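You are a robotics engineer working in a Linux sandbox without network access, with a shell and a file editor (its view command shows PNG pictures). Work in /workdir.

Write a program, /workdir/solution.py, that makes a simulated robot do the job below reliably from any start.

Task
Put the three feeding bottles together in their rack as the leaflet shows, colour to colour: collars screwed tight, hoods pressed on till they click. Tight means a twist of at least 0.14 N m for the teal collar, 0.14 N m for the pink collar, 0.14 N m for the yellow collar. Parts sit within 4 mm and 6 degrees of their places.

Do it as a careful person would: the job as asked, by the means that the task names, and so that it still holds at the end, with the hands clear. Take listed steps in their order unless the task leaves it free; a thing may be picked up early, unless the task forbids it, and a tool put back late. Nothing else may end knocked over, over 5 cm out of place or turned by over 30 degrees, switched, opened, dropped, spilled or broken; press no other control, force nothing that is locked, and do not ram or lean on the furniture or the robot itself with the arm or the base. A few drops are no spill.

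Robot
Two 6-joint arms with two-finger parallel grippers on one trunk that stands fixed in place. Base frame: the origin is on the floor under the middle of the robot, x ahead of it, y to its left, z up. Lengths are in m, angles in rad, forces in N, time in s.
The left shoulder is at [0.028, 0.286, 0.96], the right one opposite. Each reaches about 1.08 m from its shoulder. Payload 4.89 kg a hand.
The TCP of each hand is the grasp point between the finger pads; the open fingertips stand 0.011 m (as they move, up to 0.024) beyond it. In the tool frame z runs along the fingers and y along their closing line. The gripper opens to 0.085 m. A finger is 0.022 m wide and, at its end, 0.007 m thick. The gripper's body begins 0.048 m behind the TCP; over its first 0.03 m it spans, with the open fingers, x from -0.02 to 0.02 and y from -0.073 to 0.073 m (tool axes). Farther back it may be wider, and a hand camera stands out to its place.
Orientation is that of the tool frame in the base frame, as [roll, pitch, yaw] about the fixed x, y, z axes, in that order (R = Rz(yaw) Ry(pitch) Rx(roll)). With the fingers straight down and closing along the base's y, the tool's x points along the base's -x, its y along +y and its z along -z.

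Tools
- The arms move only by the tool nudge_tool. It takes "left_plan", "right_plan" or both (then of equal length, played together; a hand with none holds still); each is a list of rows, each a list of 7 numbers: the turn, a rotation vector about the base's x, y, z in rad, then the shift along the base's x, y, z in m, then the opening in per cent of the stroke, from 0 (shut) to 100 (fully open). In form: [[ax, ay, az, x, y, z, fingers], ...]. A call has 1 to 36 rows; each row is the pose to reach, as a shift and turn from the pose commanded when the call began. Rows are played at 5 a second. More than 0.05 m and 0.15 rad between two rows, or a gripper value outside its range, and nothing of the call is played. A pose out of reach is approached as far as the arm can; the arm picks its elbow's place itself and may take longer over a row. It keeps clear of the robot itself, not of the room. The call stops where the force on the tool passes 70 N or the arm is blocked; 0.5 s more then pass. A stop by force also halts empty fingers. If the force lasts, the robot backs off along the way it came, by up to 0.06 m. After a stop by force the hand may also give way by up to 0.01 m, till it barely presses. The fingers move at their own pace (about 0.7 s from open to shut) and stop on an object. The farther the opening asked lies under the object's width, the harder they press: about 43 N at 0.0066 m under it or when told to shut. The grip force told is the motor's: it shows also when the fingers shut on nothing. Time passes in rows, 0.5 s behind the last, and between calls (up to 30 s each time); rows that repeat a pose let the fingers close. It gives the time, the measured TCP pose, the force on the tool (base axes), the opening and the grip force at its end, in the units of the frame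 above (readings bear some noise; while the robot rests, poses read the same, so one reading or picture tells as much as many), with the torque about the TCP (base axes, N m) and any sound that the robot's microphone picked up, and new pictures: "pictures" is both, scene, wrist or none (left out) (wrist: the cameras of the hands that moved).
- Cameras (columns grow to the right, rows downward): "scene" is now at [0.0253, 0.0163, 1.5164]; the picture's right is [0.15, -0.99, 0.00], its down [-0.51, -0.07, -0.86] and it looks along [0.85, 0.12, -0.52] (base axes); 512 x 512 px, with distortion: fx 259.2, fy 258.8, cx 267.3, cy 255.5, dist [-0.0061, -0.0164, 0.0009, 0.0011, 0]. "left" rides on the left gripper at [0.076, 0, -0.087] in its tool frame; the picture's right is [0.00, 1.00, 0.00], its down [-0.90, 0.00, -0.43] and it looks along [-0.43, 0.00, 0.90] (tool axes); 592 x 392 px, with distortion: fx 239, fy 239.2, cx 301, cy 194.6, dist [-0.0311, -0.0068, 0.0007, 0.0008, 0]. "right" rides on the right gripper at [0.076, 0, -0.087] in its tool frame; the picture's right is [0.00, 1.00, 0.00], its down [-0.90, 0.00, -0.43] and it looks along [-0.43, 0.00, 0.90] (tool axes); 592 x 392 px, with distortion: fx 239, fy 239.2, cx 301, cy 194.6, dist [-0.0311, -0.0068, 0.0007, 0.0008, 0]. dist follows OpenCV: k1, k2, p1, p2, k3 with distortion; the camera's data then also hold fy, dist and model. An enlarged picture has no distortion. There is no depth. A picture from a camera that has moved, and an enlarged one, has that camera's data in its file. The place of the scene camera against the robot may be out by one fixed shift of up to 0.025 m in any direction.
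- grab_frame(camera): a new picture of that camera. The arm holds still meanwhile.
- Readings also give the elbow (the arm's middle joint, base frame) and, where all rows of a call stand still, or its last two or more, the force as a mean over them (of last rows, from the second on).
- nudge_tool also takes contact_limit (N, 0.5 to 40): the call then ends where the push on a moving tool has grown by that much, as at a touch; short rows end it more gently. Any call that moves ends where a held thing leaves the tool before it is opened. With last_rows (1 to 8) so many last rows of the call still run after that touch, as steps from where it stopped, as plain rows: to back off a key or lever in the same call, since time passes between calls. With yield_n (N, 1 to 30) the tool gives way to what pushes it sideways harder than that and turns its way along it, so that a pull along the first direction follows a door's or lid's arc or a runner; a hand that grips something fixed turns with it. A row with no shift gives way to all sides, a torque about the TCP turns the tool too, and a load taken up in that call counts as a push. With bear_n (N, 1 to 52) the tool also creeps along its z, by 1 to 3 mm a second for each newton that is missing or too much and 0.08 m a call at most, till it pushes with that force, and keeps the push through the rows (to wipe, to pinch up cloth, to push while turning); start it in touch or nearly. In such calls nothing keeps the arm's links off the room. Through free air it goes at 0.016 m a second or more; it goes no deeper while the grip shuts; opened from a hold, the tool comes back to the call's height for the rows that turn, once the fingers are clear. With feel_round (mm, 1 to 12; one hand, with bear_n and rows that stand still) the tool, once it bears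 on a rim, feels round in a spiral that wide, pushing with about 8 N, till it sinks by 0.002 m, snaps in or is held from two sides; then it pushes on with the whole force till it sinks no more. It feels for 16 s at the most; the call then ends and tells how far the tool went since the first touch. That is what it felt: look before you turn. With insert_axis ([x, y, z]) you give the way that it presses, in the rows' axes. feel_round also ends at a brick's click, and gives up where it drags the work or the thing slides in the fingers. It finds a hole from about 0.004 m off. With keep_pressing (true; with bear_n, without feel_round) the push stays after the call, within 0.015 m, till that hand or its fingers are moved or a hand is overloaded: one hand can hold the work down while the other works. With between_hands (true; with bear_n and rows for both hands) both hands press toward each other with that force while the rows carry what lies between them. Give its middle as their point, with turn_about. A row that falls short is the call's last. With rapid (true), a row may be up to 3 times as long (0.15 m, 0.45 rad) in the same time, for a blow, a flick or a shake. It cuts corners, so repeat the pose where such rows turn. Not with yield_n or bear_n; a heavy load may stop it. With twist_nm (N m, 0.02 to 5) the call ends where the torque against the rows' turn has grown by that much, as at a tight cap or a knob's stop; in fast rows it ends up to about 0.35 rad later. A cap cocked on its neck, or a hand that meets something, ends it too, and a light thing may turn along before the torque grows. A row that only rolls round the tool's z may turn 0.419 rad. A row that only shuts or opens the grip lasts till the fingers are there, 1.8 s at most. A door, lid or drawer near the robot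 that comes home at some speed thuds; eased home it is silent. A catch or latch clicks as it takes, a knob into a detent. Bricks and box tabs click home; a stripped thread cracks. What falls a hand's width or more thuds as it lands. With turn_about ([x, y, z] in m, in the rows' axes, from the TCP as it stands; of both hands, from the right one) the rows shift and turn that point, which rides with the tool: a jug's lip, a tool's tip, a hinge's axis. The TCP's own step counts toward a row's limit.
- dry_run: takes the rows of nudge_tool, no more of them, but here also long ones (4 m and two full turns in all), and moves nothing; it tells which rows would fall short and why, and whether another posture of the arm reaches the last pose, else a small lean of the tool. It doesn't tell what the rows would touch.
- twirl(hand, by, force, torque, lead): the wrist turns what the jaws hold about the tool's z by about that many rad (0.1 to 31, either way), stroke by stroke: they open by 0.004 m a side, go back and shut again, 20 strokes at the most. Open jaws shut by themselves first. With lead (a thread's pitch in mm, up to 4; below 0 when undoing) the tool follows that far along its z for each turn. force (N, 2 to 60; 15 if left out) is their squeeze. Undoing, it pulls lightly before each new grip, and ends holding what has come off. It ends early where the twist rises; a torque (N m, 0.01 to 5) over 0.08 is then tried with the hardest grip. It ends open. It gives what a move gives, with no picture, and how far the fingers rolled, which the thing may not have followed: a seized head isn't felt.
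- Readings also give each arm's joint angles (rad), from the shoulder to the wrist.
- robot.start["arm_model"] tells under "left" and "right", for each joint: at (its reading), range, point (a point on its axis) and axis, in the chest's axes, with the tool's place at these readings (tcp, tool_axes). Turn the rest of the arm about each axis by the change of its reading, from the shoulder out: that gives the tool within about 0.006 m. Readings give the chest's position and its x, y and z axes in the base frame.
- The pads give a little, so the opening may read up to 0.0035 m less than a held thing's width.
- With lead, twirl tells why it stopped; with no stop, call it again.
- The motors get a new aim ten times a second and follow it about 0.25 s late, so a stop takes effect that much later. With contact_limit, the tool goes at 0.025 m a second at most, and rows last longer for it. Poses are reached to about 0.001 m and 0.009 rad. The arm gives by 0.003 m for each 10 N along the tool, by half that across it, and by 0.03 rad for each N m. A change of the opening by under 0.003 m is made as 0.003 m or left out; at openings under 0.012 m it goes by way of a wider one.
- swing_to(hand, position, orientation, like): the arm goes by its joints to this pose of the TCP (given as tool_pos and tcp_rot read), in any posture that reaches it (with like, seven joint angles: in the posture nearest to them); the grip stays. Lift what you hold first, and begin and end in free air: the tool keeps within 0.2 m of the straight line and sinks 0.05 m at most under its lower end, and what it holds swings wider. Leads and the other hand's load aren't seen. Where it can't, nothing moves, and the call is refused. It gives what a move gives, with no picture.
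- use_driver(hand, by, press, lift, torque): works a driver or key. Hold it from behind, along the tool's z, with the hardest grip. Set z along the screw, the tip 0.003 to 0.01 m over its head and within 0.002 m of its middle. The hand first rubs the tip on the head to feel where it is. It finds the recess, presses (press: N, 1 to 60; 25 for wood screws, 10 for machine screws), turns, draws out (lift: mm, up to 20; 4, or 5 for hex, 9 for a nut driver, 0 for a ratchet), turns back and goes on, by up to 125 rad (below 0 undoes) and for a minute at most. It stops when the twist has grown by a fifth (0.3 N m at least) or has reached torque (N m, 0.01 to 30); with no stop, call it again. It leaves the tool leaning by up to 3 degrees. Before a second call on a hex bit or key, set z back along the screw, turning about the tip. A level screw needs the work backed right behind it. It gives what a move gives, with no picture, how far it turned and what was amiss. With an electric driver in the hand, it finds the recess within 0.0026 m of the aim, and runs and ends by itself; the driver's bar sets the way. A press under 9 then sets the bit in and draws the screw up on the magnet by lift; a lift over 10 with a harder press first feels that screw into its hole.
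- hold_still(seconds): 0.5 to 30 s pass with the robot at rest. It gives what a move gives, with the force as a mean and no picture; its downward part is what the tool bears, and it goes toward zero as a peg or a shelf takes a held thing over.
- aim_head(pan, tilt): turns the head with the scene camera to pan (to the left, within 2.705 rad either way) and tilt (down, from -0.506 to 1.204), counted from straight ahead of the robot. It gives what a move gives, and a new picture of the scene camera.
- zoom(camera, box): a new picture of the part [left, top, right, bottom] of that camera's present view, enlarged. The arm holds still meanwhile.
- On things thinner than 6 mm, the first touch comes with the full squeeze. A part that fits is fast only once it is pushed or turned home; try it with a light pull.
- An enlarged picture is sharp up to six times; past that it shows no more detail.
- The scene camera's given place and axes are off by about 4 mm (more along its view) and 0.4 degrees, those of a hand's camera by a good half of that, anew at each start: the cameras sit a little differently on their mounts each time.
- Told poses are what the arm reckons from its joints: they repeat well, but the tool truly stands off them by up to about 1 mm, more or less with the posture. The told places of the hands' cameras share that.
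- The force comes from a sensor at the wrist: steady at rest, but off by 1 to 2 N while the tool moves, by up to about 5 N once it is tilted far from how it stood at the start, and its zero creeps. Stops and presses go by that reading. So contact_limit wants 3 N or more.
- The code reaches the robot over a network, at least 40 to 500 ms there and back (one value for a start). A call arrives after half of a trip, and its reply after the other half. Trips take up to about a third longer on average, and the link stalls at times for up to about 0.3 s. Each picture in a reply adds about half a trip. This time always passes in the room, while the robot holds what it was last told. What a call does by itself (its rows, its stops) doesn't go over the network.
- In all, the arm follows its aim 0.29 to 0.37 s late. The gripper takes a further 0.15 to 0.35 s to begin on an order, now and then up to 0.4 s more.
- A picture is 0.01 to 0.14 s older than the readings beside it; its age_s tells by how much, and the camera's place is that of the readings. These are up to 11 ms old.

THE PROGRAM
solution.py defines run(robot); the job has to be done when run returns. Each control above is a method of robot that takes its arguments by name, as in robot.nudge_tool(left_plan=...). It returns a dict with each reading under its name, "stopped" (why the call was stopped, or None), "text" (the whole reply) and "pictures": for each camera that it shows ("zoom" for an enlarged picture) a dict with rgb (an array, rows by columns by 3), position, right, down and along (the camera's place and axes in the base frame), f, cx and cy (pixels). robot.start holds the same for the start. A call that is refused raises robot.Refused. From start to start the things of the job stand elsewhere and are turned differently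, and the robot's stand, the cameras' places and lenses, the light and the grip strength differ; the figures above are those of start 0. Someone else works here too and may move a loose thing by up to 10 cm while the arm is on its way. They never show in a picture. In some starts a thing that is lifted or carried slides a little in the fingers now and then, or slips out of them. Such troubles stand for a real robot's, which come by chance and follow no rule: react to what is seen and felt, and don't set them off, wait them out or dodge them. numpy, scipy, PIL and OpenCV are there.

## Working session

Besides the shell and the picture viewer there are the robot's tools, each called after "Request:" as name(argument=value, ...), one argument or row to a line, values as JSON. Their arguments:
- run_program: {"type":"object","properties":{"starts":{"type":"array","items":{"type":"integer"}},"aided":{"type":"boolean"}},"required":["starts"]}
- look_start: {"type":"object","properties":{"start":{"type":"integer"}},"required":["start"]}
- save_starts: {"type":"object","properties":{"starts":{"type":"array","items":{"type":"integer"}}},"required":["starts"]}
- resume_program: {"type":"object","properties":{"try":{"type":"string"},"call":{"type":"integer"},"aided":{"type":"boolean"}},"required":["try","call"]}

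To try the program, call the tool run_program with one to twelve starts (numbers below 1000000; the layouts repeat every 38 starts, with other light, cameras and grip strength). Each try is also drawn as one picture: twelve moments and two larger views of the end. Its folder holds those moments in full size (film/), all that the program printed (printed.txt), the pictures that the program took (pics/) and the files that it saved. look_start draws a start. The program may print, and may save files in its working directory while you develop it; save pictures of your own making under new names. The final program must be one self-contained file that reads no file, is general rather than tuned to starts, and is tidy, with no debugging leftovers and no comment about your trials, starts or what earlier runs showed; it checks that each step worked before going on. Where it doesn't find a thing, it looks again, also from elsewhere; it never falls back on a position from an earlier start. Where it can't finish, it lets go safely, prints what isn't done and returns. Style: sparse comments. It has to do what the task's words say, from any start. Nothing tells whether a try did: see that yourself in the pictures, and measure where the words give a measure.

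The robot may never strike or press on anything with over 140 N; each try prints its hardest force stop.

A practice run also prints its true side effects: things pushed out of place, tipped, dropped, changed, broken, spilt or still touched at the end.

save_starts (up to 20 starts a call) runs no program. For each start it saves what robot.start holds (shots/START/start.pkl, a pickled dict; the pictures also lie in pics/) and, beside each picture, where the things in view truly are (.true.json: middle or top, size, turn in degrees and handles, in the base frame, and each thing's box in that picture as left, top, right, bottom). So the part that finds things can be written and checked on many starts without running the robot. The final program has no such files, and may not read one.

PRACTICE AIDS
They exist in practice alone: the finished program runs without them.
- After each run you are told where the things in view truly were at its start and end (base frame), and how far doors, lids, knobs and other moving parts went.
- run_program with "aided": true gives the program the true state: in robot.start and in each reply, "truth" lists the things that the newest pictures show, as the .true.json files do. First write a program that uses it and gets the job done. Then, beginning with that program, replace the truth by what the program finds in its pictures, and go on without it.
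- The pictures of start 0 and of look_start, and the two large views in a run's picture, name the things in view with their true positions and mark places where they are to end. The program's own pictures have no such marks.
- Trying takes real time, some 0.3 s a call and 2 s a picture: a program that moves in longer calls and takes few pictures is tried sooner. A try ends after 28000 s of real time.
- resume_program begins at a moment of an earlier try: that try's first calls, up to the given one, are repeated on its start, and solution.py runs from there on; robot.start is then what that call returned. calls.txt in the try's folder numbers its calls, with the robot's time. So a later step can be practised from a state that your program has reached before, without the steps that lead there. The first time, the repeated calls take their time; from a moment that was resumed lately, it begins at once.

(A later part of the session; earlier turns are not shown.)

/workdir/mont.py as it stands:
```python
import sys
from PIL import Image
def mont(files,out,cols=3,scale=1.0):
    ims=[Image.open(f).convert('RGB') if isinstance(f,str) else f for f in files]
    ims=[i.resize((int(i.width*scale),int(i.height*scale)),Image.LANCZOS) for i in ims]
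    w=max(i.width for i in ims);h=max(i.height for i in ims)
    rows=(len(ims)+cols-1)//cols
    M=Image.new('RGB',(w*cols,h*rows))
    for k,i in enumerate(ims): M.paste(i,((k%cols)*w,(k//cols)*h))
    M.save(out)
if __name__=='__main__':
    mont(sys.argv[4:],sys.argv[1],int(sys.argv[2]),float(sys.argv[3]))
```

View /workdir/runs/004_start0/film.png

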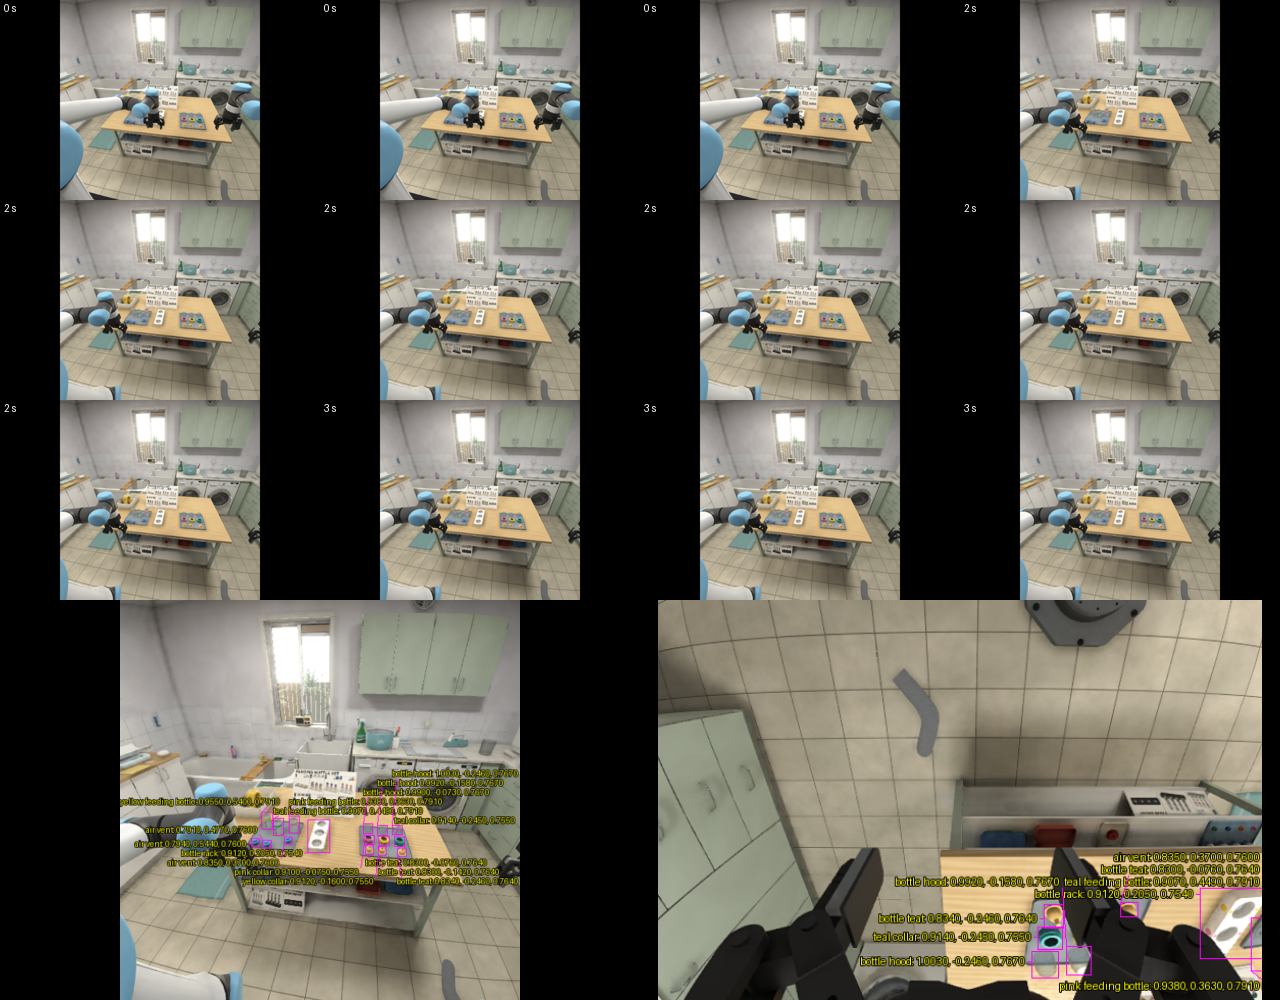

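```bash
cd /workdir; python3 - <<'E'
import json,pickle,numpy as np
from mont import mont
from PIL import Image
ims=[]
for s in range(1,38,3):
    d=pickle.load(open(f'shots/{s}/start.pkl','rb'))
    ims.append(Image.fromarray(d['pictures']['scene']['rgb']).crop((100,130,460,400)))
mont(ims[:12],'v/a.png',4,1.1)
for s in range(38):
    d=pickle.load(open(f'shots/{s}/start.pkl','rb'))
    print(s,d['left_tool_pos'],d['right_tool_pos'],d['head pan, tilt'],d['pictures']['scene']['f'],d['pictures']['left']['f'],d['pictures']['left']['rgb'].shape, d['chest position'])
E
```

```text
0 [0.5336, 0.171, 0.986] [0.5221, -0.2866, 1.0483] [0.145, 0.543] 259.2 239.0 (392, 592, 3) [0.0002, 0.0001, 0.9602]
1 [0.6421, 0.2591, 0.9891] [0.5865, -0.2552, 1.0501] [0.182, 0.75] 266.4 239.0 (392, 592, 3) [-0.0003, -0.0001, 0.9599]
2 [0.6148, 0.1917, 1.0521] [0.5304, -0.3507, 1.0255] [0.098, 0.803] 292.9 239.0 (392, 592, 3) [0.0, -0.0, 0.96]
3 [0.6431, 0.2954, 1.0464] [0.6201, -0.1841, 1.0534] [0.236, 0.749] 282.6 239.0 (392, 592, 3) [-0.0, 0.0002, 0.9601]
4 [0.6859, 0.2793, 1.0004] [0.5322, -0.1746, 1.0824] [0.187, 0.726] 277.2 239.0 (392, 592, 3) [-0.0, 0.0, 0.9599]
5 [0.5422, 0.3136, 1.0686] [0.5137, -0.2244, 1.0506] [0.204, 0.672] 259.4 239.0 (392, 592, 3) [0.0001, 0.0001, 0.9599]
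6 [0.5726, 0.2532, 1.0065] [0.6966, -0.3081, 1.025] [0.175, 0.511] 258.6 239.0 (392, 592, 3) [-0.0001, -0.0001, 0.96]
7 [0.5319, 0.1778, 1.0899] [0.561, -0.295, 1.0237] [0.209, 0.756] 270.4 239.0 (392, 592, 3) [-0.0, 0.0, 0.9601]
8 [0.5435, 0.3674, 1.0213] [0.5957, -0.1779, 0.9909] [0.159, 0.583] 258.2 239.0 (392, 592, 3) [-0.0001, -0.0, 0.96]
9 [0.6782, 0.3505, 1.0727] [0.5389, -0.1532, 1.0429] [0.309, 0.742] 281.0 239.0 (392, 592, 3) [-0.0001, -0.0001, 0.9601]
10 [0.5514, 0.2902, 1.0336] [0.5375, -0.1581, 0.993] [0.129, 0.792] 276.8 239.0 (392, 592, 3) [0.0001, 0.0, 0.96]
11 [0.54, 0.1495, 1.0473] [0.5126, -0.2261, 0.9887] [0.241, 0.641] 259.4 239.0 (392, 592, 3) [0.0001, 0.0001, 0.9599]
12 [0.6017, 0.2857, 1.0462] [0.503, -0.247, 1.0695] [0.227, 0.934] 258.2 239.0 (392, 592, 3) [0.0001, 0.0002, 0.96]
13 [0.6591, 0.399, 1.0392] [0.5518, -0.0998, 1.0416] [0.243, 0.728] 265.5 239.0 (392, 592, 3) [0.0, -0.0001, 0.96]
14 [0.6228, 0.3162, 1.0659] [0.524, -0.1997, 1.0755] [0.215, 0.885] 279.6 239.0 (392, 592, 3) [0.0, 0.0001, 0.9603]
15 [0.5644, 0.2376, 1.0191] [0.5396, -0.1517, 1.0031] [0.239, 0.756] 258.4 239.0 (392, 592, 3) [-0.0001, -0.0001, 0.9598]
16 [0.694, 0.2624, 1.0213] [0.6048, -0.2367, 1.0473] [0.262, 0.634] 295.9 239.0 (392, 592, 3) [0.0002, -0.0001, 0.9599]
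17 [0.6923, 0.3023, 1.0371] [0.6785, -0.3, 1.0579] [0.319, 0.812] 260.0 239.0 (392, 592, 3) [0.0, 0.0003, 0.9601]
18 [0.6319, 0.2207, 1.0799] [0.554, -0.2937, 1.0454] [0.012, 0.883] 263.1 239.0 (392, 592, 3) [-0.0001, 0.0001, 0.9599]
19 [0.5705, 0.193, 1.0901] [0.616, -0.2863, 0.9855] [0.138, 0.538] 273.3 239.0 (392, 592, 3) [-0.0002, -0.0001, 0.9599]
20 [0.5749, 0.3117, 1.018] [0.5243, -0.1981, 1.0434] [0.162, 0.728] 285.1 239.0 (392, 592, 3) [0.0, 0.0001, 0.96]
21 [0.6328, 0.2698, 1.0675] [0.558, -0.2176, 1.0213] [0.166, 0.654] 281.7 239.0 (392, 592, 3) [-0.0001, -0.0, 0.96]
22 [0.5787, 0.4245, 1.017] [0.6367, -0.1156, 1.0273] [0.297, 0.77] 283.6 239.0 (392, 592, 3) [0.0001, -0.0001, 0.96]
23 [0.6708, 0.3144, 1.0087] [0.6784, -0.2652, 1.0277] [0.124, 0.681] 277.2 239.0 (392, 592, 3) [-0.0, -0.0001, 0.96]
24 [0.6125, 0.1584, 1.0589] [0.5787, -0.4196, 1.0804] [0.072, 0.888] 260.2 239.0 (392, 592, 3) [0.0002, 0.0, 0.9599]
25 [0.5256, 0.1946, 1.0678] [0.5717, -0.2363, 1.0344] [0.267, 0.616] 296.5 239.0 (392, 592, 3) [-0.0, -0.0001, 0.96]
26 [0.5217, 0.2055, 1.0363] [0.5293, -0.1839, 1.026] [0.19, 0.778] 273.0 239.0 (392, 592, 3) [0.0, 0.0, 0.9601]
27 [0.6208, 0.2921, 0.9859] [0.5809, -0.1657, 0.9911] [0.218, 0.798] 258.5 239.0 (392, 592, 3) [0.0001, -0.0, 0.96]
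28 [0.6184, 0.2725, 1.0472] [0.5201, -0.2071, 1.0723] [0.208, 0.536] 260.6 239.0 (392, 592, 3) [0.0001, -0.0, 0.9599]
29 [0.5265, 0.192, 1.0378] [0.6252, -0.2723, 1.0077] [0.119, 0.73] 284.9 239.0 (392, 592, 3) [-0.0001, -0.0003, 0.9599]
30 [0.5985, 0.1774, 1.0392] [0.6772, -0.3872, 1.048] [0.161, 0.817] 292.0 239.0 (392, 592, 3) [-0.0, -0.0001, 0.9599]
31 [0.64, 0.2883, 1.0025] [0.6527, -0.2759, 1.078] [0.215, 0.639] 270.1 239.0 (392, 592, 3) [-0.0001, -0.0, 0.9599]
32 [0.5361, 0.1629, 1.0462] [0.6727, -0.3616, 1.0065] [0.183, 0.754] 273.4 239.0 (392, 592, 3) [-0.0001, -0.0001, 0.96]
33 [0.5193, 0.2127, 1.0895] [0.5078, -0.2366, 1.0498] [0.293, 0.651] 273.3 239.0 (392, 592, 3) [-0.0001, 0.0001, 0.9599]
34 [0.5358, 0.1658, 1.0146] [0.5704, -0.3434, 1.0111] [0.113, 0.803] 263.8 239.0 (392, 592, 3) [0.0001, 0.0001, 0.9598]
35 [0.5434, 0.1394, 1.072] [0.6086, -0.3092, 1.0354] [0.195, 0.768] 258.5 239.0 (392, 592, 3) [-0.0, -0.0001, 0.9602]
36 [0.7156, 0.3651, 0.989] [0.5245, -0.1963, 1.0679] [0.248, 0.853] 283.8 239.0 (392, 592, 3) [0.0, 0.0001, 0.96]
37 [0.6231, 0.4361, 1.0571] [0.545, -0.1293, 1.0538] [0.279, 0.726] 267.5 239.0 (392, 592, 3) [0.0, 0.0, 0.9599]
```

View /workdir/v/a.png

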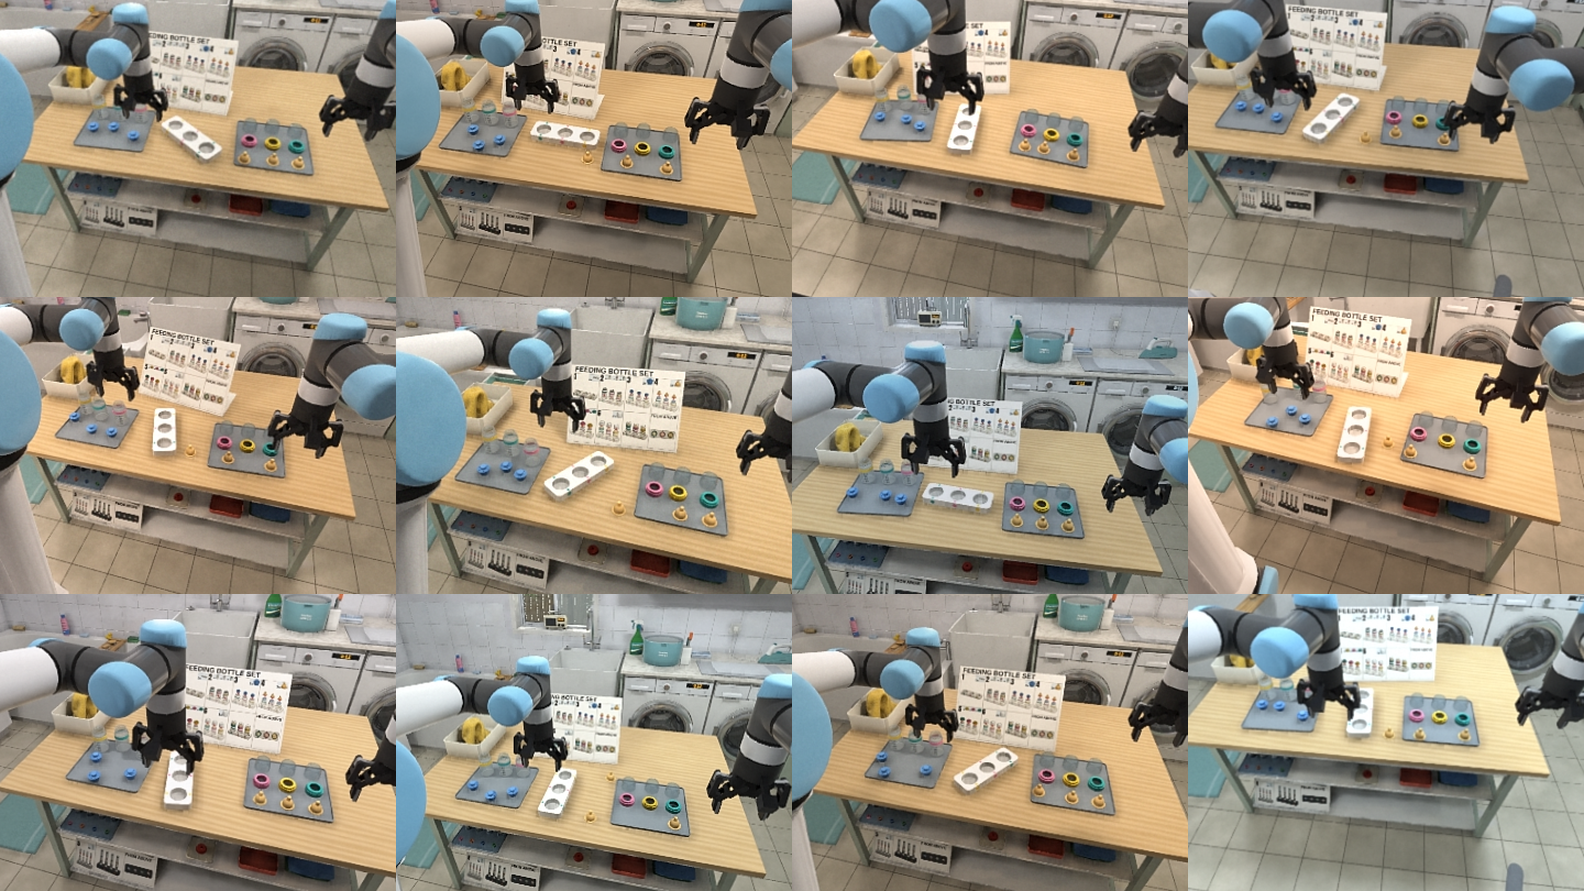

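```bash
cd /workdir
cat > kin.py <<'E'
import numpy as np
from scipy.spatial.transform import Rotation as Rot
class Kin:
    def __init__(s,m,chest):
        s.at=np.array(m['at']); s.pt=np.array(m['point'])+np.array(chest); s.ax=np.array(m['axis']); s.rng=np.array(m['range'])
        s.tcp=np.array(m['tcp'])+np.array(chest); s.R=np.array(m['tool_axes']).T
        s.J=[i for i in range(7) if np.linalg.norm(s.ax[i])>.5]
    def fk(s,q):
        R=np.eye(3);t=np.zeros(3);P=[];A=[]
        for i in s.J:
            P.append(R@s.pt[i]+t);A.append(R@s.ax[i])
            Ri=Rot.from_rotvec(s.ax[i]/np.linalg.norm(s.ax[i])*(q[i]-s.at[i])).as_matrix()
            t=R@(s.pt[i]-Ri@s.pt[i])+t; R=R@Ri
        return R@s.tcp+t,R@s.R,np.array(P),np.array(A)
    def ik(s,p,R,q=None):
        q=np.array(s.at if q is None else q,float)
        for it in range(60):
            pp,RR,P,A=s.fk(q)
            e=np.r_[p-pp,Rot.from_matrix(R@RR.T).as_rotvec()*.3]
            if np.linalg.norm(e)<2e-4: return q
            J=np.vstack([np.cross(A,pp-P).T,A.T*.3])
            d=np.linalg.solve(J.T@J+1e-4*np.eye(6),J.T@e)
            d*=min(1,.3/np.abs(d).max())
            q[s.J]+=d; q=np.clip(q,s.rng[:,0],s.rng[:,1])
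        return None
def tool(az=0.,tilt=0.,spin=0.):
    return Rot.from_euler('z',az).as_matrix()@Rot.from_euler('y',-tilt).as_matrix()@np.diag([-1.,1,-1])@Rot.from_euler('z',spin).as_matrix()
E
python3 - <<'E'
import json,pickle,numpy as np
from kin import *
for s in range(38):
    d=pickle.load(open(f'shots/{s}/start.pkl','rb'))
    t=json.load(open(f'shots/{s}/pics/000_scene.true.json'))['things']
    r=[x for x in t if 'rack' in x['name']][0]
    c=np.array(r['centre']);a=np.radians(r['yaw']);u=np.array([np.cos(a),np.sin(a),0])
    B={'L':np.array([.06,.42]),'R':np.array([.06,-.42])}
    H=[c+k*.085*u for k in(-1,0,1)]
    o=f"{s:2d} yaw {r['yaw']:5.0f} "
    for h in 'LR': o+=h+' '+' '.join(f"{np.linalg.norm(p[:2]-B[h]):.2f}" for p in H)+' | '
    for key in('feeding','vent','teat','collar','hood'):
        P=[np.array(x['centre'][:2]) for x in t if key in x['name'] and 'tray' not in x['name']]
        o+=f"{key[:4]} L{max(np.linalg.norm(p-B['L']) for p in P):.2f} "
        if key in('teat','collar','hood'): o+=f"R{max(np.linalg.norm(p-B['R']) for p in P):.2f} "
    print(o)
d=pickle.load(open(f'shots/0/start.pkl','rb'))
K=Kin(d['arm_model']['left'],d['chest position'])
for z in(.76,.85,.95,1.0):
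  o=[]
  for tilt in(0,10,20,30,45,60,75,90):
    best=0;q=None
    for r in np.arange(.7,1.25,.005):
        q2=K.ik(np.array([.06+r,.42,z]),tool(0,np.radians(tilt)),q)
        if q2 is None: break
        q=q2;best=r
    o.append(round(float(best),3))
  print(z,o)
E
```

```text
 0 yaw  -180 L 0.96 0.88 0.80 | R 1.13 1.06 0.99 | feed L0.90 vent L0.78 teat L1.02 R0.84 coll L1.08 R0.92 hood L1.15 R0.99 
 1 yaw    52 L 0.79 0.81 0.84 | R 0.87 0.95 1.03 | feed L0.86 vent L0.77 teat L0.96 R0.79 coll L1.02 R0.86 hood L1.09 R0.93 
 2 yaw   165 L 0.97 0.89 0.80 | R 1.01 0.95 0.89 | feed L0.89 vent L0.78 teat L1.03 R0.81 coll L1.09 R0.88 hood L1.15 R0.96 
 3 yaw   -17 L 0.66 0.74 0.83 | R 0.98 1.02 1.06 | feed L0.85 vent L0.73 teat L0.86 R0.86 coll L0.92 R0.86 hood L1.00 R0.93 
 4 yaw   -94 L 0.82 0.82 0.84 | R 1.10 1.04 0.98 | feed L0.87 vent L0.78 teat L0.89 R0.90 coll L0.96 R0.90 hood L1.04 R0.97 
 5 yaw    62 L 0.74 0.76 0.79 | R 0.94 1.01 1.10 | feed L0.82 vent L0.76 teat L0.86 R0.79 coll L0.92 R0.86 hood L0.99 R0.93 
 6 yaw  -158 L 0.86 0.79 0.72 | R 1.08 0.99 0.91 | feed L0.88 vent L0.78 teat L0.92 R0.84 coll L0.98 R0.92 hood L1.05 R0.99 
 7 yaw     3 L 0.72 0.80 0.88 | R 0.94 1.01 1.08 | feed L0.87 vent L0.78 teat L0.93 R0.84 coll L1.00 R0.90 hood L1.07 R0.97 
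 8 yaw  -138 L 0.84 0.78 0.73 | R 1.14 1.06 0.97 | feed L0.83 vent L0.73 teat L0.87 R0.86 coll L0.93 R0.93 hood L1.00 R0.99 
 9 yaw   -14 L 0.59 0.68 0.76 | R 1.01 1.05 1.09 | feed L0.84 vent L0.74 teat L0.84 R0.91 coll L0.90 R0.89 hood L0.97 R0.96 
10 yaw   158 L 0.86 0.78 0.70 | R 1.07 1.03 0.99 | feed L0.88 vent L0.80 teat L0.90 R0.87 coll L0.96 R0.91 hood L1.03 R0.97 
11 yaw   137 L 0.84 0.76 0.68 | R 0.93 0.91 0.91 | feed L0.81 vent L0.69 teat L0.94 R0.76 coll L0.99 R0.83 hood L1.06 R0.90 
12 yaw     8 L 0.65 0.73 0.80 | R 0.83 0.90 0.97 | feed L0.83 vent L0.71 teat L0.86 R0.78 coll L0.92 R0.86 hood L0.98 R0.93 
13 yaw    16 L 0.72 0.80 0.88 | R 1.01 1.09 1.17 | feed L0.89 vent L0.83 teat L0.87 R0.94 coll L0.94 R0.93 hood L1.00 R1.00 
14 yaw  -167 L 0.89 0.82 0.74 | R 1.10 1.02 0.95 | feed L0.86 vent L0.78 teat L0.93 R0.87 coll L0.99 R0.89 hood L1.06 R0.96 
15 yaw    13 L 0.72 0.80 0.88 | R 0.96 1.03 1.11 | feed L0.88 vent L0.73 teat L0.93 R0.86 coll L0.99 R0.88 hood L1.05 R0.95 
16 yaw   -33 L 0.68 0.76 0.84 | R 0.96 0.98 1.01 | feed L0.81 vent L0.70 teat L0.89 R0.80 coll L0.95 R0.83 hood L1.02 R0.90 
17 yaw   170 L 0.79 0.70 0.62 | R 0.98 0.93 0.88 | feed L0.82 vent L0.71 teat L0.85 R0.82 coll L0.91 R0.88 hood L0.98 R0.94 
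18 yaw  -142 L 0.81 0.76 0.71 | R 1.04 0.96 0.87 | feed L0.87 vent L0.79 teat L0.92 R0.81 coll L0.98 R0.88 hood L1.05 R0.95 
19 yaw   -95 L 0.80 0.81 0.83 | R 1.06 1.00 0.94 | feed L0.86 vent L0.77 teat L0.93 R0.81 coll L0.99 R0.88 hood L1.05 R0.95 
20 yaw  -176 L 0.89 0.81 0.73 | R 1.12 1.05 0.98 | feed L0.87 vent L0.77 teat L0.90 R0.85 coll L0.97 R0.92 hood L1.03 R0.99 
21 yaw    53 L 0.73 0.75 0.79 | R 0.89 0.97 1.06 | feed L0.82 vent L0.71 teat L0.90 R0.89 coll L0.96 R0.83 hood L1.02 R0.90 
22 yaw    11 L 0.61 0.69 0.77 | R 0.93 0.99 1.06 | feed L0.84 vent L0.73 teat L0.83 R0.90 coll L0.89 R0.90 hood L0.96 R0.95 
23 yaw  -148 L 0.83 0.77 0.72 | R 1.04 0.95 0.87 | feed L0.80 vent L0.72 teat L0.92 R0.78 coll L0.99 R0.84 hood L1.05 R0.91 
24 yaw   131 L 0.83 0.75 0.67 | R 0.86 0.85 0.85 | feed L0.80 vent L0.71 teat L0.96 R0.72 coll L1.02 R0.79 hood L1.08 R0.87 
25 yaw  -169 L 0.85 0.77 0.70 | R 1.08 1.01 0.94 | feed L0.88 vent L0.79 teat L0.96 R0.83 coll L1.02 R0.91 hood L1.08 R0.98 
26 yaw   178 L 0.87 0.79 0.70 | R 1.06 1.00 0.93 | feed L0.85 vent L0.78 teat L0.97 R0.84 coll L1.04 R0.88 hood L1.10 R0.95 
27 yaw   -32 L 0.70 0.78 0.86 | R 1.01 1.03 1.05 | feed L0.84 vent L0.75 teat L0.86 R0.82 coll L0.92 R0.87 hood L0.99 R0.94 
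28 yaw    -1 L 0.70 0.78 0.87 | R 0.99 1.05 1.12 | feed L0.86 vent L0.76 teat L0.96 R1.05 coll L0.96 R0.90 hood L1.03 R0.97 
29 yaw  -101 L 0.86 0.87 0.89 | R 1.04 0.97 0.92 | feed L0.85 vent L0.78 teat L1.00 R0.81 coll L1.05 R0.84 hood L1.12 R0.91 
30 yaw    10 L 0.73 0.80 0.88 | R 0.88 0.95 1.03 | feed L0.80 vent L0.72 teat L0.97 R0.76 coll L1.03 R0.81 hood L1.08 R0.88 
31 yaw   144 L 0.86 0.78 0.70 | R 0.96 0.93 0.91 | feed L0.80 vent L0.72 teat L0.93 R0.77 coll L0.99 R0.83 hood L1.05 R0.90 
32 yaw   -34 L 0.76 0.84 0.92 | R 1.00 1.03 1.06 | feed L0.87 vent L0.78 teat L0.93 R0.81 coll L0.99 R0.88 hood L1.05 R0.95 
33 yaw    37 L 0.78 0.84 0.89 | R 0.95 1.04 1.12 | feed L0.87 vent L0.79 teat L0.89 R0.84 coll L0.95 R0.91 hood L1.02 R0.98 
34 yaw     4 L 0.75 0.83 0.91 | R 0.89 0.96 1.04 | feed L0.85 vent L0.78 teat L0.96 R0.81 coll L1.02 R0.85 hood L1.08 R0.93 
35 yaw   175 L 0.85 0.76 0.68 | R 0.99 0.92 0.86 | feed L0.82 vent L0.72 teat L0.93 R0.77 coll L0.98 R0.81 hood L1.05 R0.88 
36 yaw  -160 L 0.85 0.78 0.71 | R 1.09 1.01 0.93 | feed L0.83 vent L0.75 teat L0.87 R0.83 coll L0.94 R0.85 hood L1.01 R0.91 
37 yaw  -157 L 0.89 0.82 0.74 | R 1.19 1.11 1.03 | feed L0.90 vent L0.81 teat L0.87 R0.88 coll L0.94 R0.94 hood L1.01 R1.02 
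0.76 [0.925, 0.965, 1.0, 1.03, 1.06, 1.07, 1.05, 1.01]
0.85 [0.915, 0.96, 0.995, 1.03, 1.065, 1.08, 1.075, 1.04]
0.95 [0.89, 0.94, 0.98, 1.02, 1.06, 1.085, 1.085, 1.06]
1.0 [0.875, 0.925, 0.97, 1.01, 1.055, 1.08, 1.085, 1.065]
```

```bash
cd /workdir; cat > dev.py <<'E'
import numpy as np, math
from scipy.spatial.transform import Rotation as Rot
def tool(az=0.,tilt=0.,spin=0.):
    return Rot.from_euler('z',az).as_matrix()@Rot.from_euler('y',-tilt).as_matrix()@np.diag([-1.,1,-1])@Rot.from_euler('z',spin).as_matrix()
def rv(R): return Rot.from_matrix(R).as_rotvec()
def pct(w): return float(np.clip(w/0.085*100,0,100))
class Bot:
    def __init__(s,robot):
        s.robot=robot; s.r=dict(robot.start); s.truth=robot.start.get('truth')
        s.g={h:(100. if s.r[h+'_finger_force']<3 else 0.) for h in('left','right')}
        for h in s.g:
            if s.r[h+'_finger_force']<3: s.g[h]=pct(s.r[h+'_grip_width'])
    def call(s,name,**kw):
        r=getattr(s.robot,name)(**kw); s.r.update(r)
        if r.get('truth'): s.truth=r['truth']
        return r
    def pose(s,h):
        return np.array(s.r[h+'_tool_pos']),Rot.from_euler('xyz',s.r[h+'_tcp_rot']).as_matrix()
    def show(s,h,tag=''):
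        r=s.r
        extra=[l for l in r['text'].split('\n') if not l.startswith(('left_','right_','clock','chest','head','left joints','right joints'))]
        print(f"{tag:10s} t={r['clock']} p={r[h+'_tool_pos']} rot={r[h+'_tcp_rot']} F={r[h+'_ft_force']} T={r[h+'_ft_torque']} w={r[h+'_grip_width']} gf={r[h+'_finger_force']} stop={r['stopped']} {extra}")
    def go(s,h,*wps,step=0.04,turn=0.12,grip=None,hold=0,pictures='none',**kw):
        p0,R0=s.pose(h); p,R=p0,R0; rows=[]
        if grip is not None: s.g[h]=grip
        for w in wps:
            q,Q=(w if isinstance(w,tuple) else (w,R)); q=np.array(q,float)
            d=rv(Q@R.T); n=max(1,math.ceil(np.linalg.norm(q-p)/step),math.ceil(np.linalg.norm(d)/turn))
            for i in range(1,n+1):
                rows.append((p+(q-p)*i/n,Rot.from_rotvec(d*i/n).as_matrix()@R))
            p,R=q,Q
        if not rows: rows=[(p,R)]
        rows+= [rows[-1]]*hold
        while rows:
            part,rows=rows[:36],rows[36:]
            plan=[[*map(float,rv(Q@R0.T)),*map(float,q-p0),s.g[h]] for q,Q in part]
            r=s.call('nudge_tool',**{h+'_plan':plan},pictures=pictures if not rows else 'none',**kw)
            if r['stopped']: break
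            p0,R0=part[-1]
        return r
    def things(s,key):
        T=s.truth['things'] if isinstance(s.truth,dict) else s.truth
        return [t for t in T if key in t['name']]
    def cam(s,h):
        p,R=s.pose(h)
        return p+R@[.076,0,-.087],np.array([R@[0,1,0],R@[-.9022,0,-.4312],R@[-.4312,0,.9022]])
    def zoom_at(s,h,P,rad):
        c,M=s.cam(h); v=M@(np.array(P)-c); u=301+239*v[0]/v[2]; w=194.6+239*v[1]/v[2]; k=239*rad/v[2]
        return s.call('zoom',camera=h,box=[int(u-k*1.5),int(w-k),int(u+k*1.5),int(w+k)])
    def view(s,h,P,dist,az,tilt,up=0.25):
        R=tool(az,tilt); a=np.array([-.4312,0,.9022])*math.cos(up)+np.array([.9022,0,.4312])*math.sin(up)
        c=np.array(P)-dist*(R@a)
        return c-R@[.076,0,-.087],R
E
cat > solution.py <<'E'
import sys; sys.path.insert(0,'/workdir')
from dev import *
def run(robot):
    b=Bot(robot); print(type(b.truth)); 
    T={k:b.things(k) for k in('rack','feeding','vent','teat','collar','hood')}
    for k in T: print(k,[(t['name'],t['centre']) for t in T[k]])
    def look(h,P,dist,az,tilt,rad):
        p,R=b.view(h,P,dist,az,tilt); print('goal',p.round(3))
        b.go(h,(p,R)); b.show(h); r=b.zoom_at(h,P,rad); print(r['text'])
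    v=min(T['vent'],key=lambda t:t['centre'][1])['centre']
    bo=min(T['feeding'],key=lambda t:t['centre'][1])['centre']
    look('left',v,.26,0,.8,.03)
    look('left',bo,.3,0,.8,.06)
    look('left',np.array(bo)+[0,0,.035],.3,0,.8,.025)
    look('left',np.array(bo)+[0,0,.035],.22,0,.1,.035)
    look('left',v,.25,0,.1,.03)
    look('left',T['rack'][0]['centre'],.3,0,0,.12)
    b.call('grab_frame',camera='left')
    look('left',T['rack'][0]['centre'],.25,0,.3,.045)
    b.go('left',([.6,.45,1.0],tool()))
    te=min(T['teat'],key=lambda t:t['centre'][1])['centre']
    co=min(T['collar'],key=lambda t:t['centre'][1])['centre']
    ho=min(T['hood'],key=lambda t:t['centre'][1])['centre']
    look('right',te,.26,0,.8,.03)
    look('right',co,.26,0,.8,.03)
    look('right',ho,.26,0,.8,.035)
    look('right',ho,.25,0,.1,.035)
    look('right',co,.22,0,0,.035)
    look('right',te,.22,0,0,.03)
    b.call('grab_frame',camera='right')
E

```

```text
(no output)
```

Request:
run_program(
  starts=[1],
  aided=true,
)

```text
start 1: the program ran to its end; ended at 31 s after 29 calls; force stops 0; side effects: none; picture: runs/005_start1/film.png
truly, at the start (base frame, m): bottle rack middle [0.823, 0.149, 0.754], turned 52.0 degrees; teal feeding bottle middle [0.912, 0.451, 0.791], turned -88.0 degrees; air vent middle [0.817, 0.532, 0.76], turned 168.0 degrees; bottle teat middle [0.755, -0.054, 0.764], turned 133.0 degrees; pink feeding bottle middle [0.914, 0.366, 0.791], turned -88.0 degrees; air vent middle [0.83, 0.453, 0.76], turned -134.0 degrees; bottle teat middle [0.764, -0.153, 0.764], turned -91.0 degrees; yellow feeding bottle middle [0.91, 0.536, 0.791], turned -88.0 degrees; air vent middle [0.794, 0.362, 0.76], turned -88.0 degrees; bottle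 teat middle [0.763, -0.238, 0.764], turned -91.0 degrees; teal collar middle [0.843, -0.239, 0.755], turned -91.0 degrees; bottle hood middle [0.925, -0.07, 0.767], turned -91.0 degrees; pink collar middle [0.845, -0.069, 0.755], turned -91.0 degrees; bottle hood middle [0.934, -0.155, 0.767], turned 180.0 degrees; yellow collar middle [0.844, -0.154, 0.755], turned -91.0 degrees; bottle hood middle [0.923, -0.24, 0.767], turned -91.0 degrees
truly, at the end (base frame, m): bottle rack middle [0.823, 0.149, 0.754], turned 52.0 degrees; teal feeding bottle middle [0.912, 0.451, 0.791], turned -88.0 degrees; air vent middle [0.817, 0.532, 0.76], turned 168.0 degrees; bottle teat middle [0.755, -0.054, 0.764], turned 133.0 degrees; pink feeding bottle middle [0.914, 0.366, 0.791], turned -88.0 degrees; air vent middle [0.83, 0.453, 0.76], turned -134.0 degrees; bottle teat middle [0.764, -0.153, 0.764], turned -91.0 degrees; yellow feeding bottle middle [0.91, 0.536, 0.791], turned -88.0 degrees; air vent middle [0.794, 0.362, 0.76], turned -88.0 degrees; bottle teat middle [0.763, -0.238, 0.764], turned -91.0 degrees; teal collar middle [0.843, -0.239, 0.755], turned -91.0 degrees; bottle hood middle [0.925, -0.07, 0.767], turned -91.0 degrees; pink collar middle [0.845, -0.069, 0.755], turned -91.0 degrees; bottle hood middle [0.934, -0.155, 0.767], turned 180.0 degrees; yellow collar middle [0.844, -0.154, 0.755], turned -91.0 degrees; bottle hood middle [0.923, -0.24, 0.767], turned -91.0 degrees
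ot=[3.14, 0.799, 3.136] F=[-0.4, 2.3, 0.6] T=[-0.26, 0.02, -0.24] w=0.0851 gf=0.2 stop=None []
3.91 times; it has an f, cx and cy of its own
goal [0.778 0.366 0.983]
           t=5.7 p=[0.7772, 0.3656, 0.9831] rot=[3.14, 0.799, -3.138] F=[0.0, 1.8, 0.1] T=[-0.2, 0.01, -0.22] w=0.0851 gf=0.1 stop=None []
9.48 times; it has an f, cx and cy of its own
goal [0.934 0.366 0.957]
           t=8.3 p=[0.9342, 0.3661, 0.9568] rot=[-3.141, 0.101, -3.135] F=[0.3, 0.9, 0.1] T=[-0.15, 0.04, -0.01] w=0.0851 gf=0.1 stop=None []
4.97 times; it has an f, cx and cy of its own
goal [0.805 0.362 0.92 ]
           t=10.5 p=[0.8048, 0.3621, 0.9207] rot=[-3.14, 0.103, 3.14] F=[-0.1, 0.6, 0.2] T=[-0.08, -0.01, -0.01] w=0.0851 gf=0.0 stop=None []
6.59 times; it has an f, cx and cy of its own
goal [0.841 0.149 0.961]
           t=13.0 p=[0.8407, 0.1485, 0.9611] rot=[-3.142, 0.0, 3.141] F=[-0.1, 1.2, -0.1] T=[-0.18, 0.0, 0.0] w=0.0851 gf=0.0 stop=None []
1.92 times; it has an f, cx and cy of its own
goal [0.802 0.149 0.913]
           t=15.2 p=[0.803, 0.1496, 0.9137] rot=[-3.14, 0.298, -3.142] F=[-0.1, 0.7, 0.0] T=[-0.13, -0.01, -0.01] w=0.0851 gf=0.0 stop=None []
4.36 times; it has an f, cx and cy of its own
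goal [ 0.66  -0.238  0.899]
           t=20.8 p=[0.6598, -0.2384, 0.8997] rot=[-3.141, 0.798, 3.138] F=[-1.2, -0.9, 0.2] T=[0.06, -0.1, 0.23] w=0.0851 gf=0.0 stop=None []
6.83 times; it has an f, cx and cy of its own
goal [ 0.74  -0.239  0.89 ]
           t=22.6 p=[0.7401, -0.2388, 0.8897] rot=[3.14, 0.803, -3.138] F=[-0.9, -1.2, 0.2] T=[0.06, -0.08, 0.24] w=0.0851 gf=0.0 stop=None []
6.83 times; it has an f, cx and cy of its own
goal [ 0.82  -0.24   0.902]
           t=24.5 p=[0.8207, -0.2396, 0.9028] rot=[3.141, 0.799, 3.14] F=[-0.9, -0.8, -0.3] T=[0.03, -0.11, 0.23] w=0.0851 gf=0.1 stop=None []
5.80 times; it has an f, cx and cy of its own
goal [ 0.934 -0.24   0.927]
           t=27.1 p=[0.9343, -0.2404, 0.926] rot=[-3.14, 0.098, 3.14] F=[-0.4, -1.0, -0.2] T=[0.13, -0.07, 0.03] w=0.0851 gf=0.0 stop=None []
5.63 times; it has an f, cx and cy of its own
goal [ 0.876 -0.239  0.884]
           t=28.8 p=[0.8763, -0.2384, 0.8848] rot=[-3.138, 0.003, -3.138] F=[0.7, -0.9, 0.3] T=[0.16, 0.11, 0.04] w=0.0851 gf=0.0 stop=None []
4.98 times; it has an f, cx and cy of its own
goal [ 0.796 -0.238  0.893]
           t=30.6 p=[0.796, -0.2387, 0.8927] rot=[3.136, 0.002, -3.138] F=[0.6, 0.0, -1.4] T=[0.02, 0.09, 0.01] w=0.0851 gf=0.0 stop=None []
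5.71 times; it has an f, cx and cy of its own
```

```bash
cd /workdir; ls runs/005_start1/pics | grep png | tr '\n' ' '; python3 mont.py v/a.png 3 0.9 $(ls runs/005_start1/pics/*.png | tail -n +4 | head -9); python3 mont.py v/b.png 3 0.9 $(ls runs/005_start1/pics/*.png | tail -n +13)
```

```text
000_left.png 000_right.png 000_scene.png 002_zoom.png 004_zoom.png 007_zoom.png 009_zoom.png 011_zoom.png 014_zoom.png 015_left.png 017_zoom.png 021_zoom.png 023_zoom.png 026_zoom.png 028_zoom.png 030_zoom.png 033_zoom.png 034_right.png 
```

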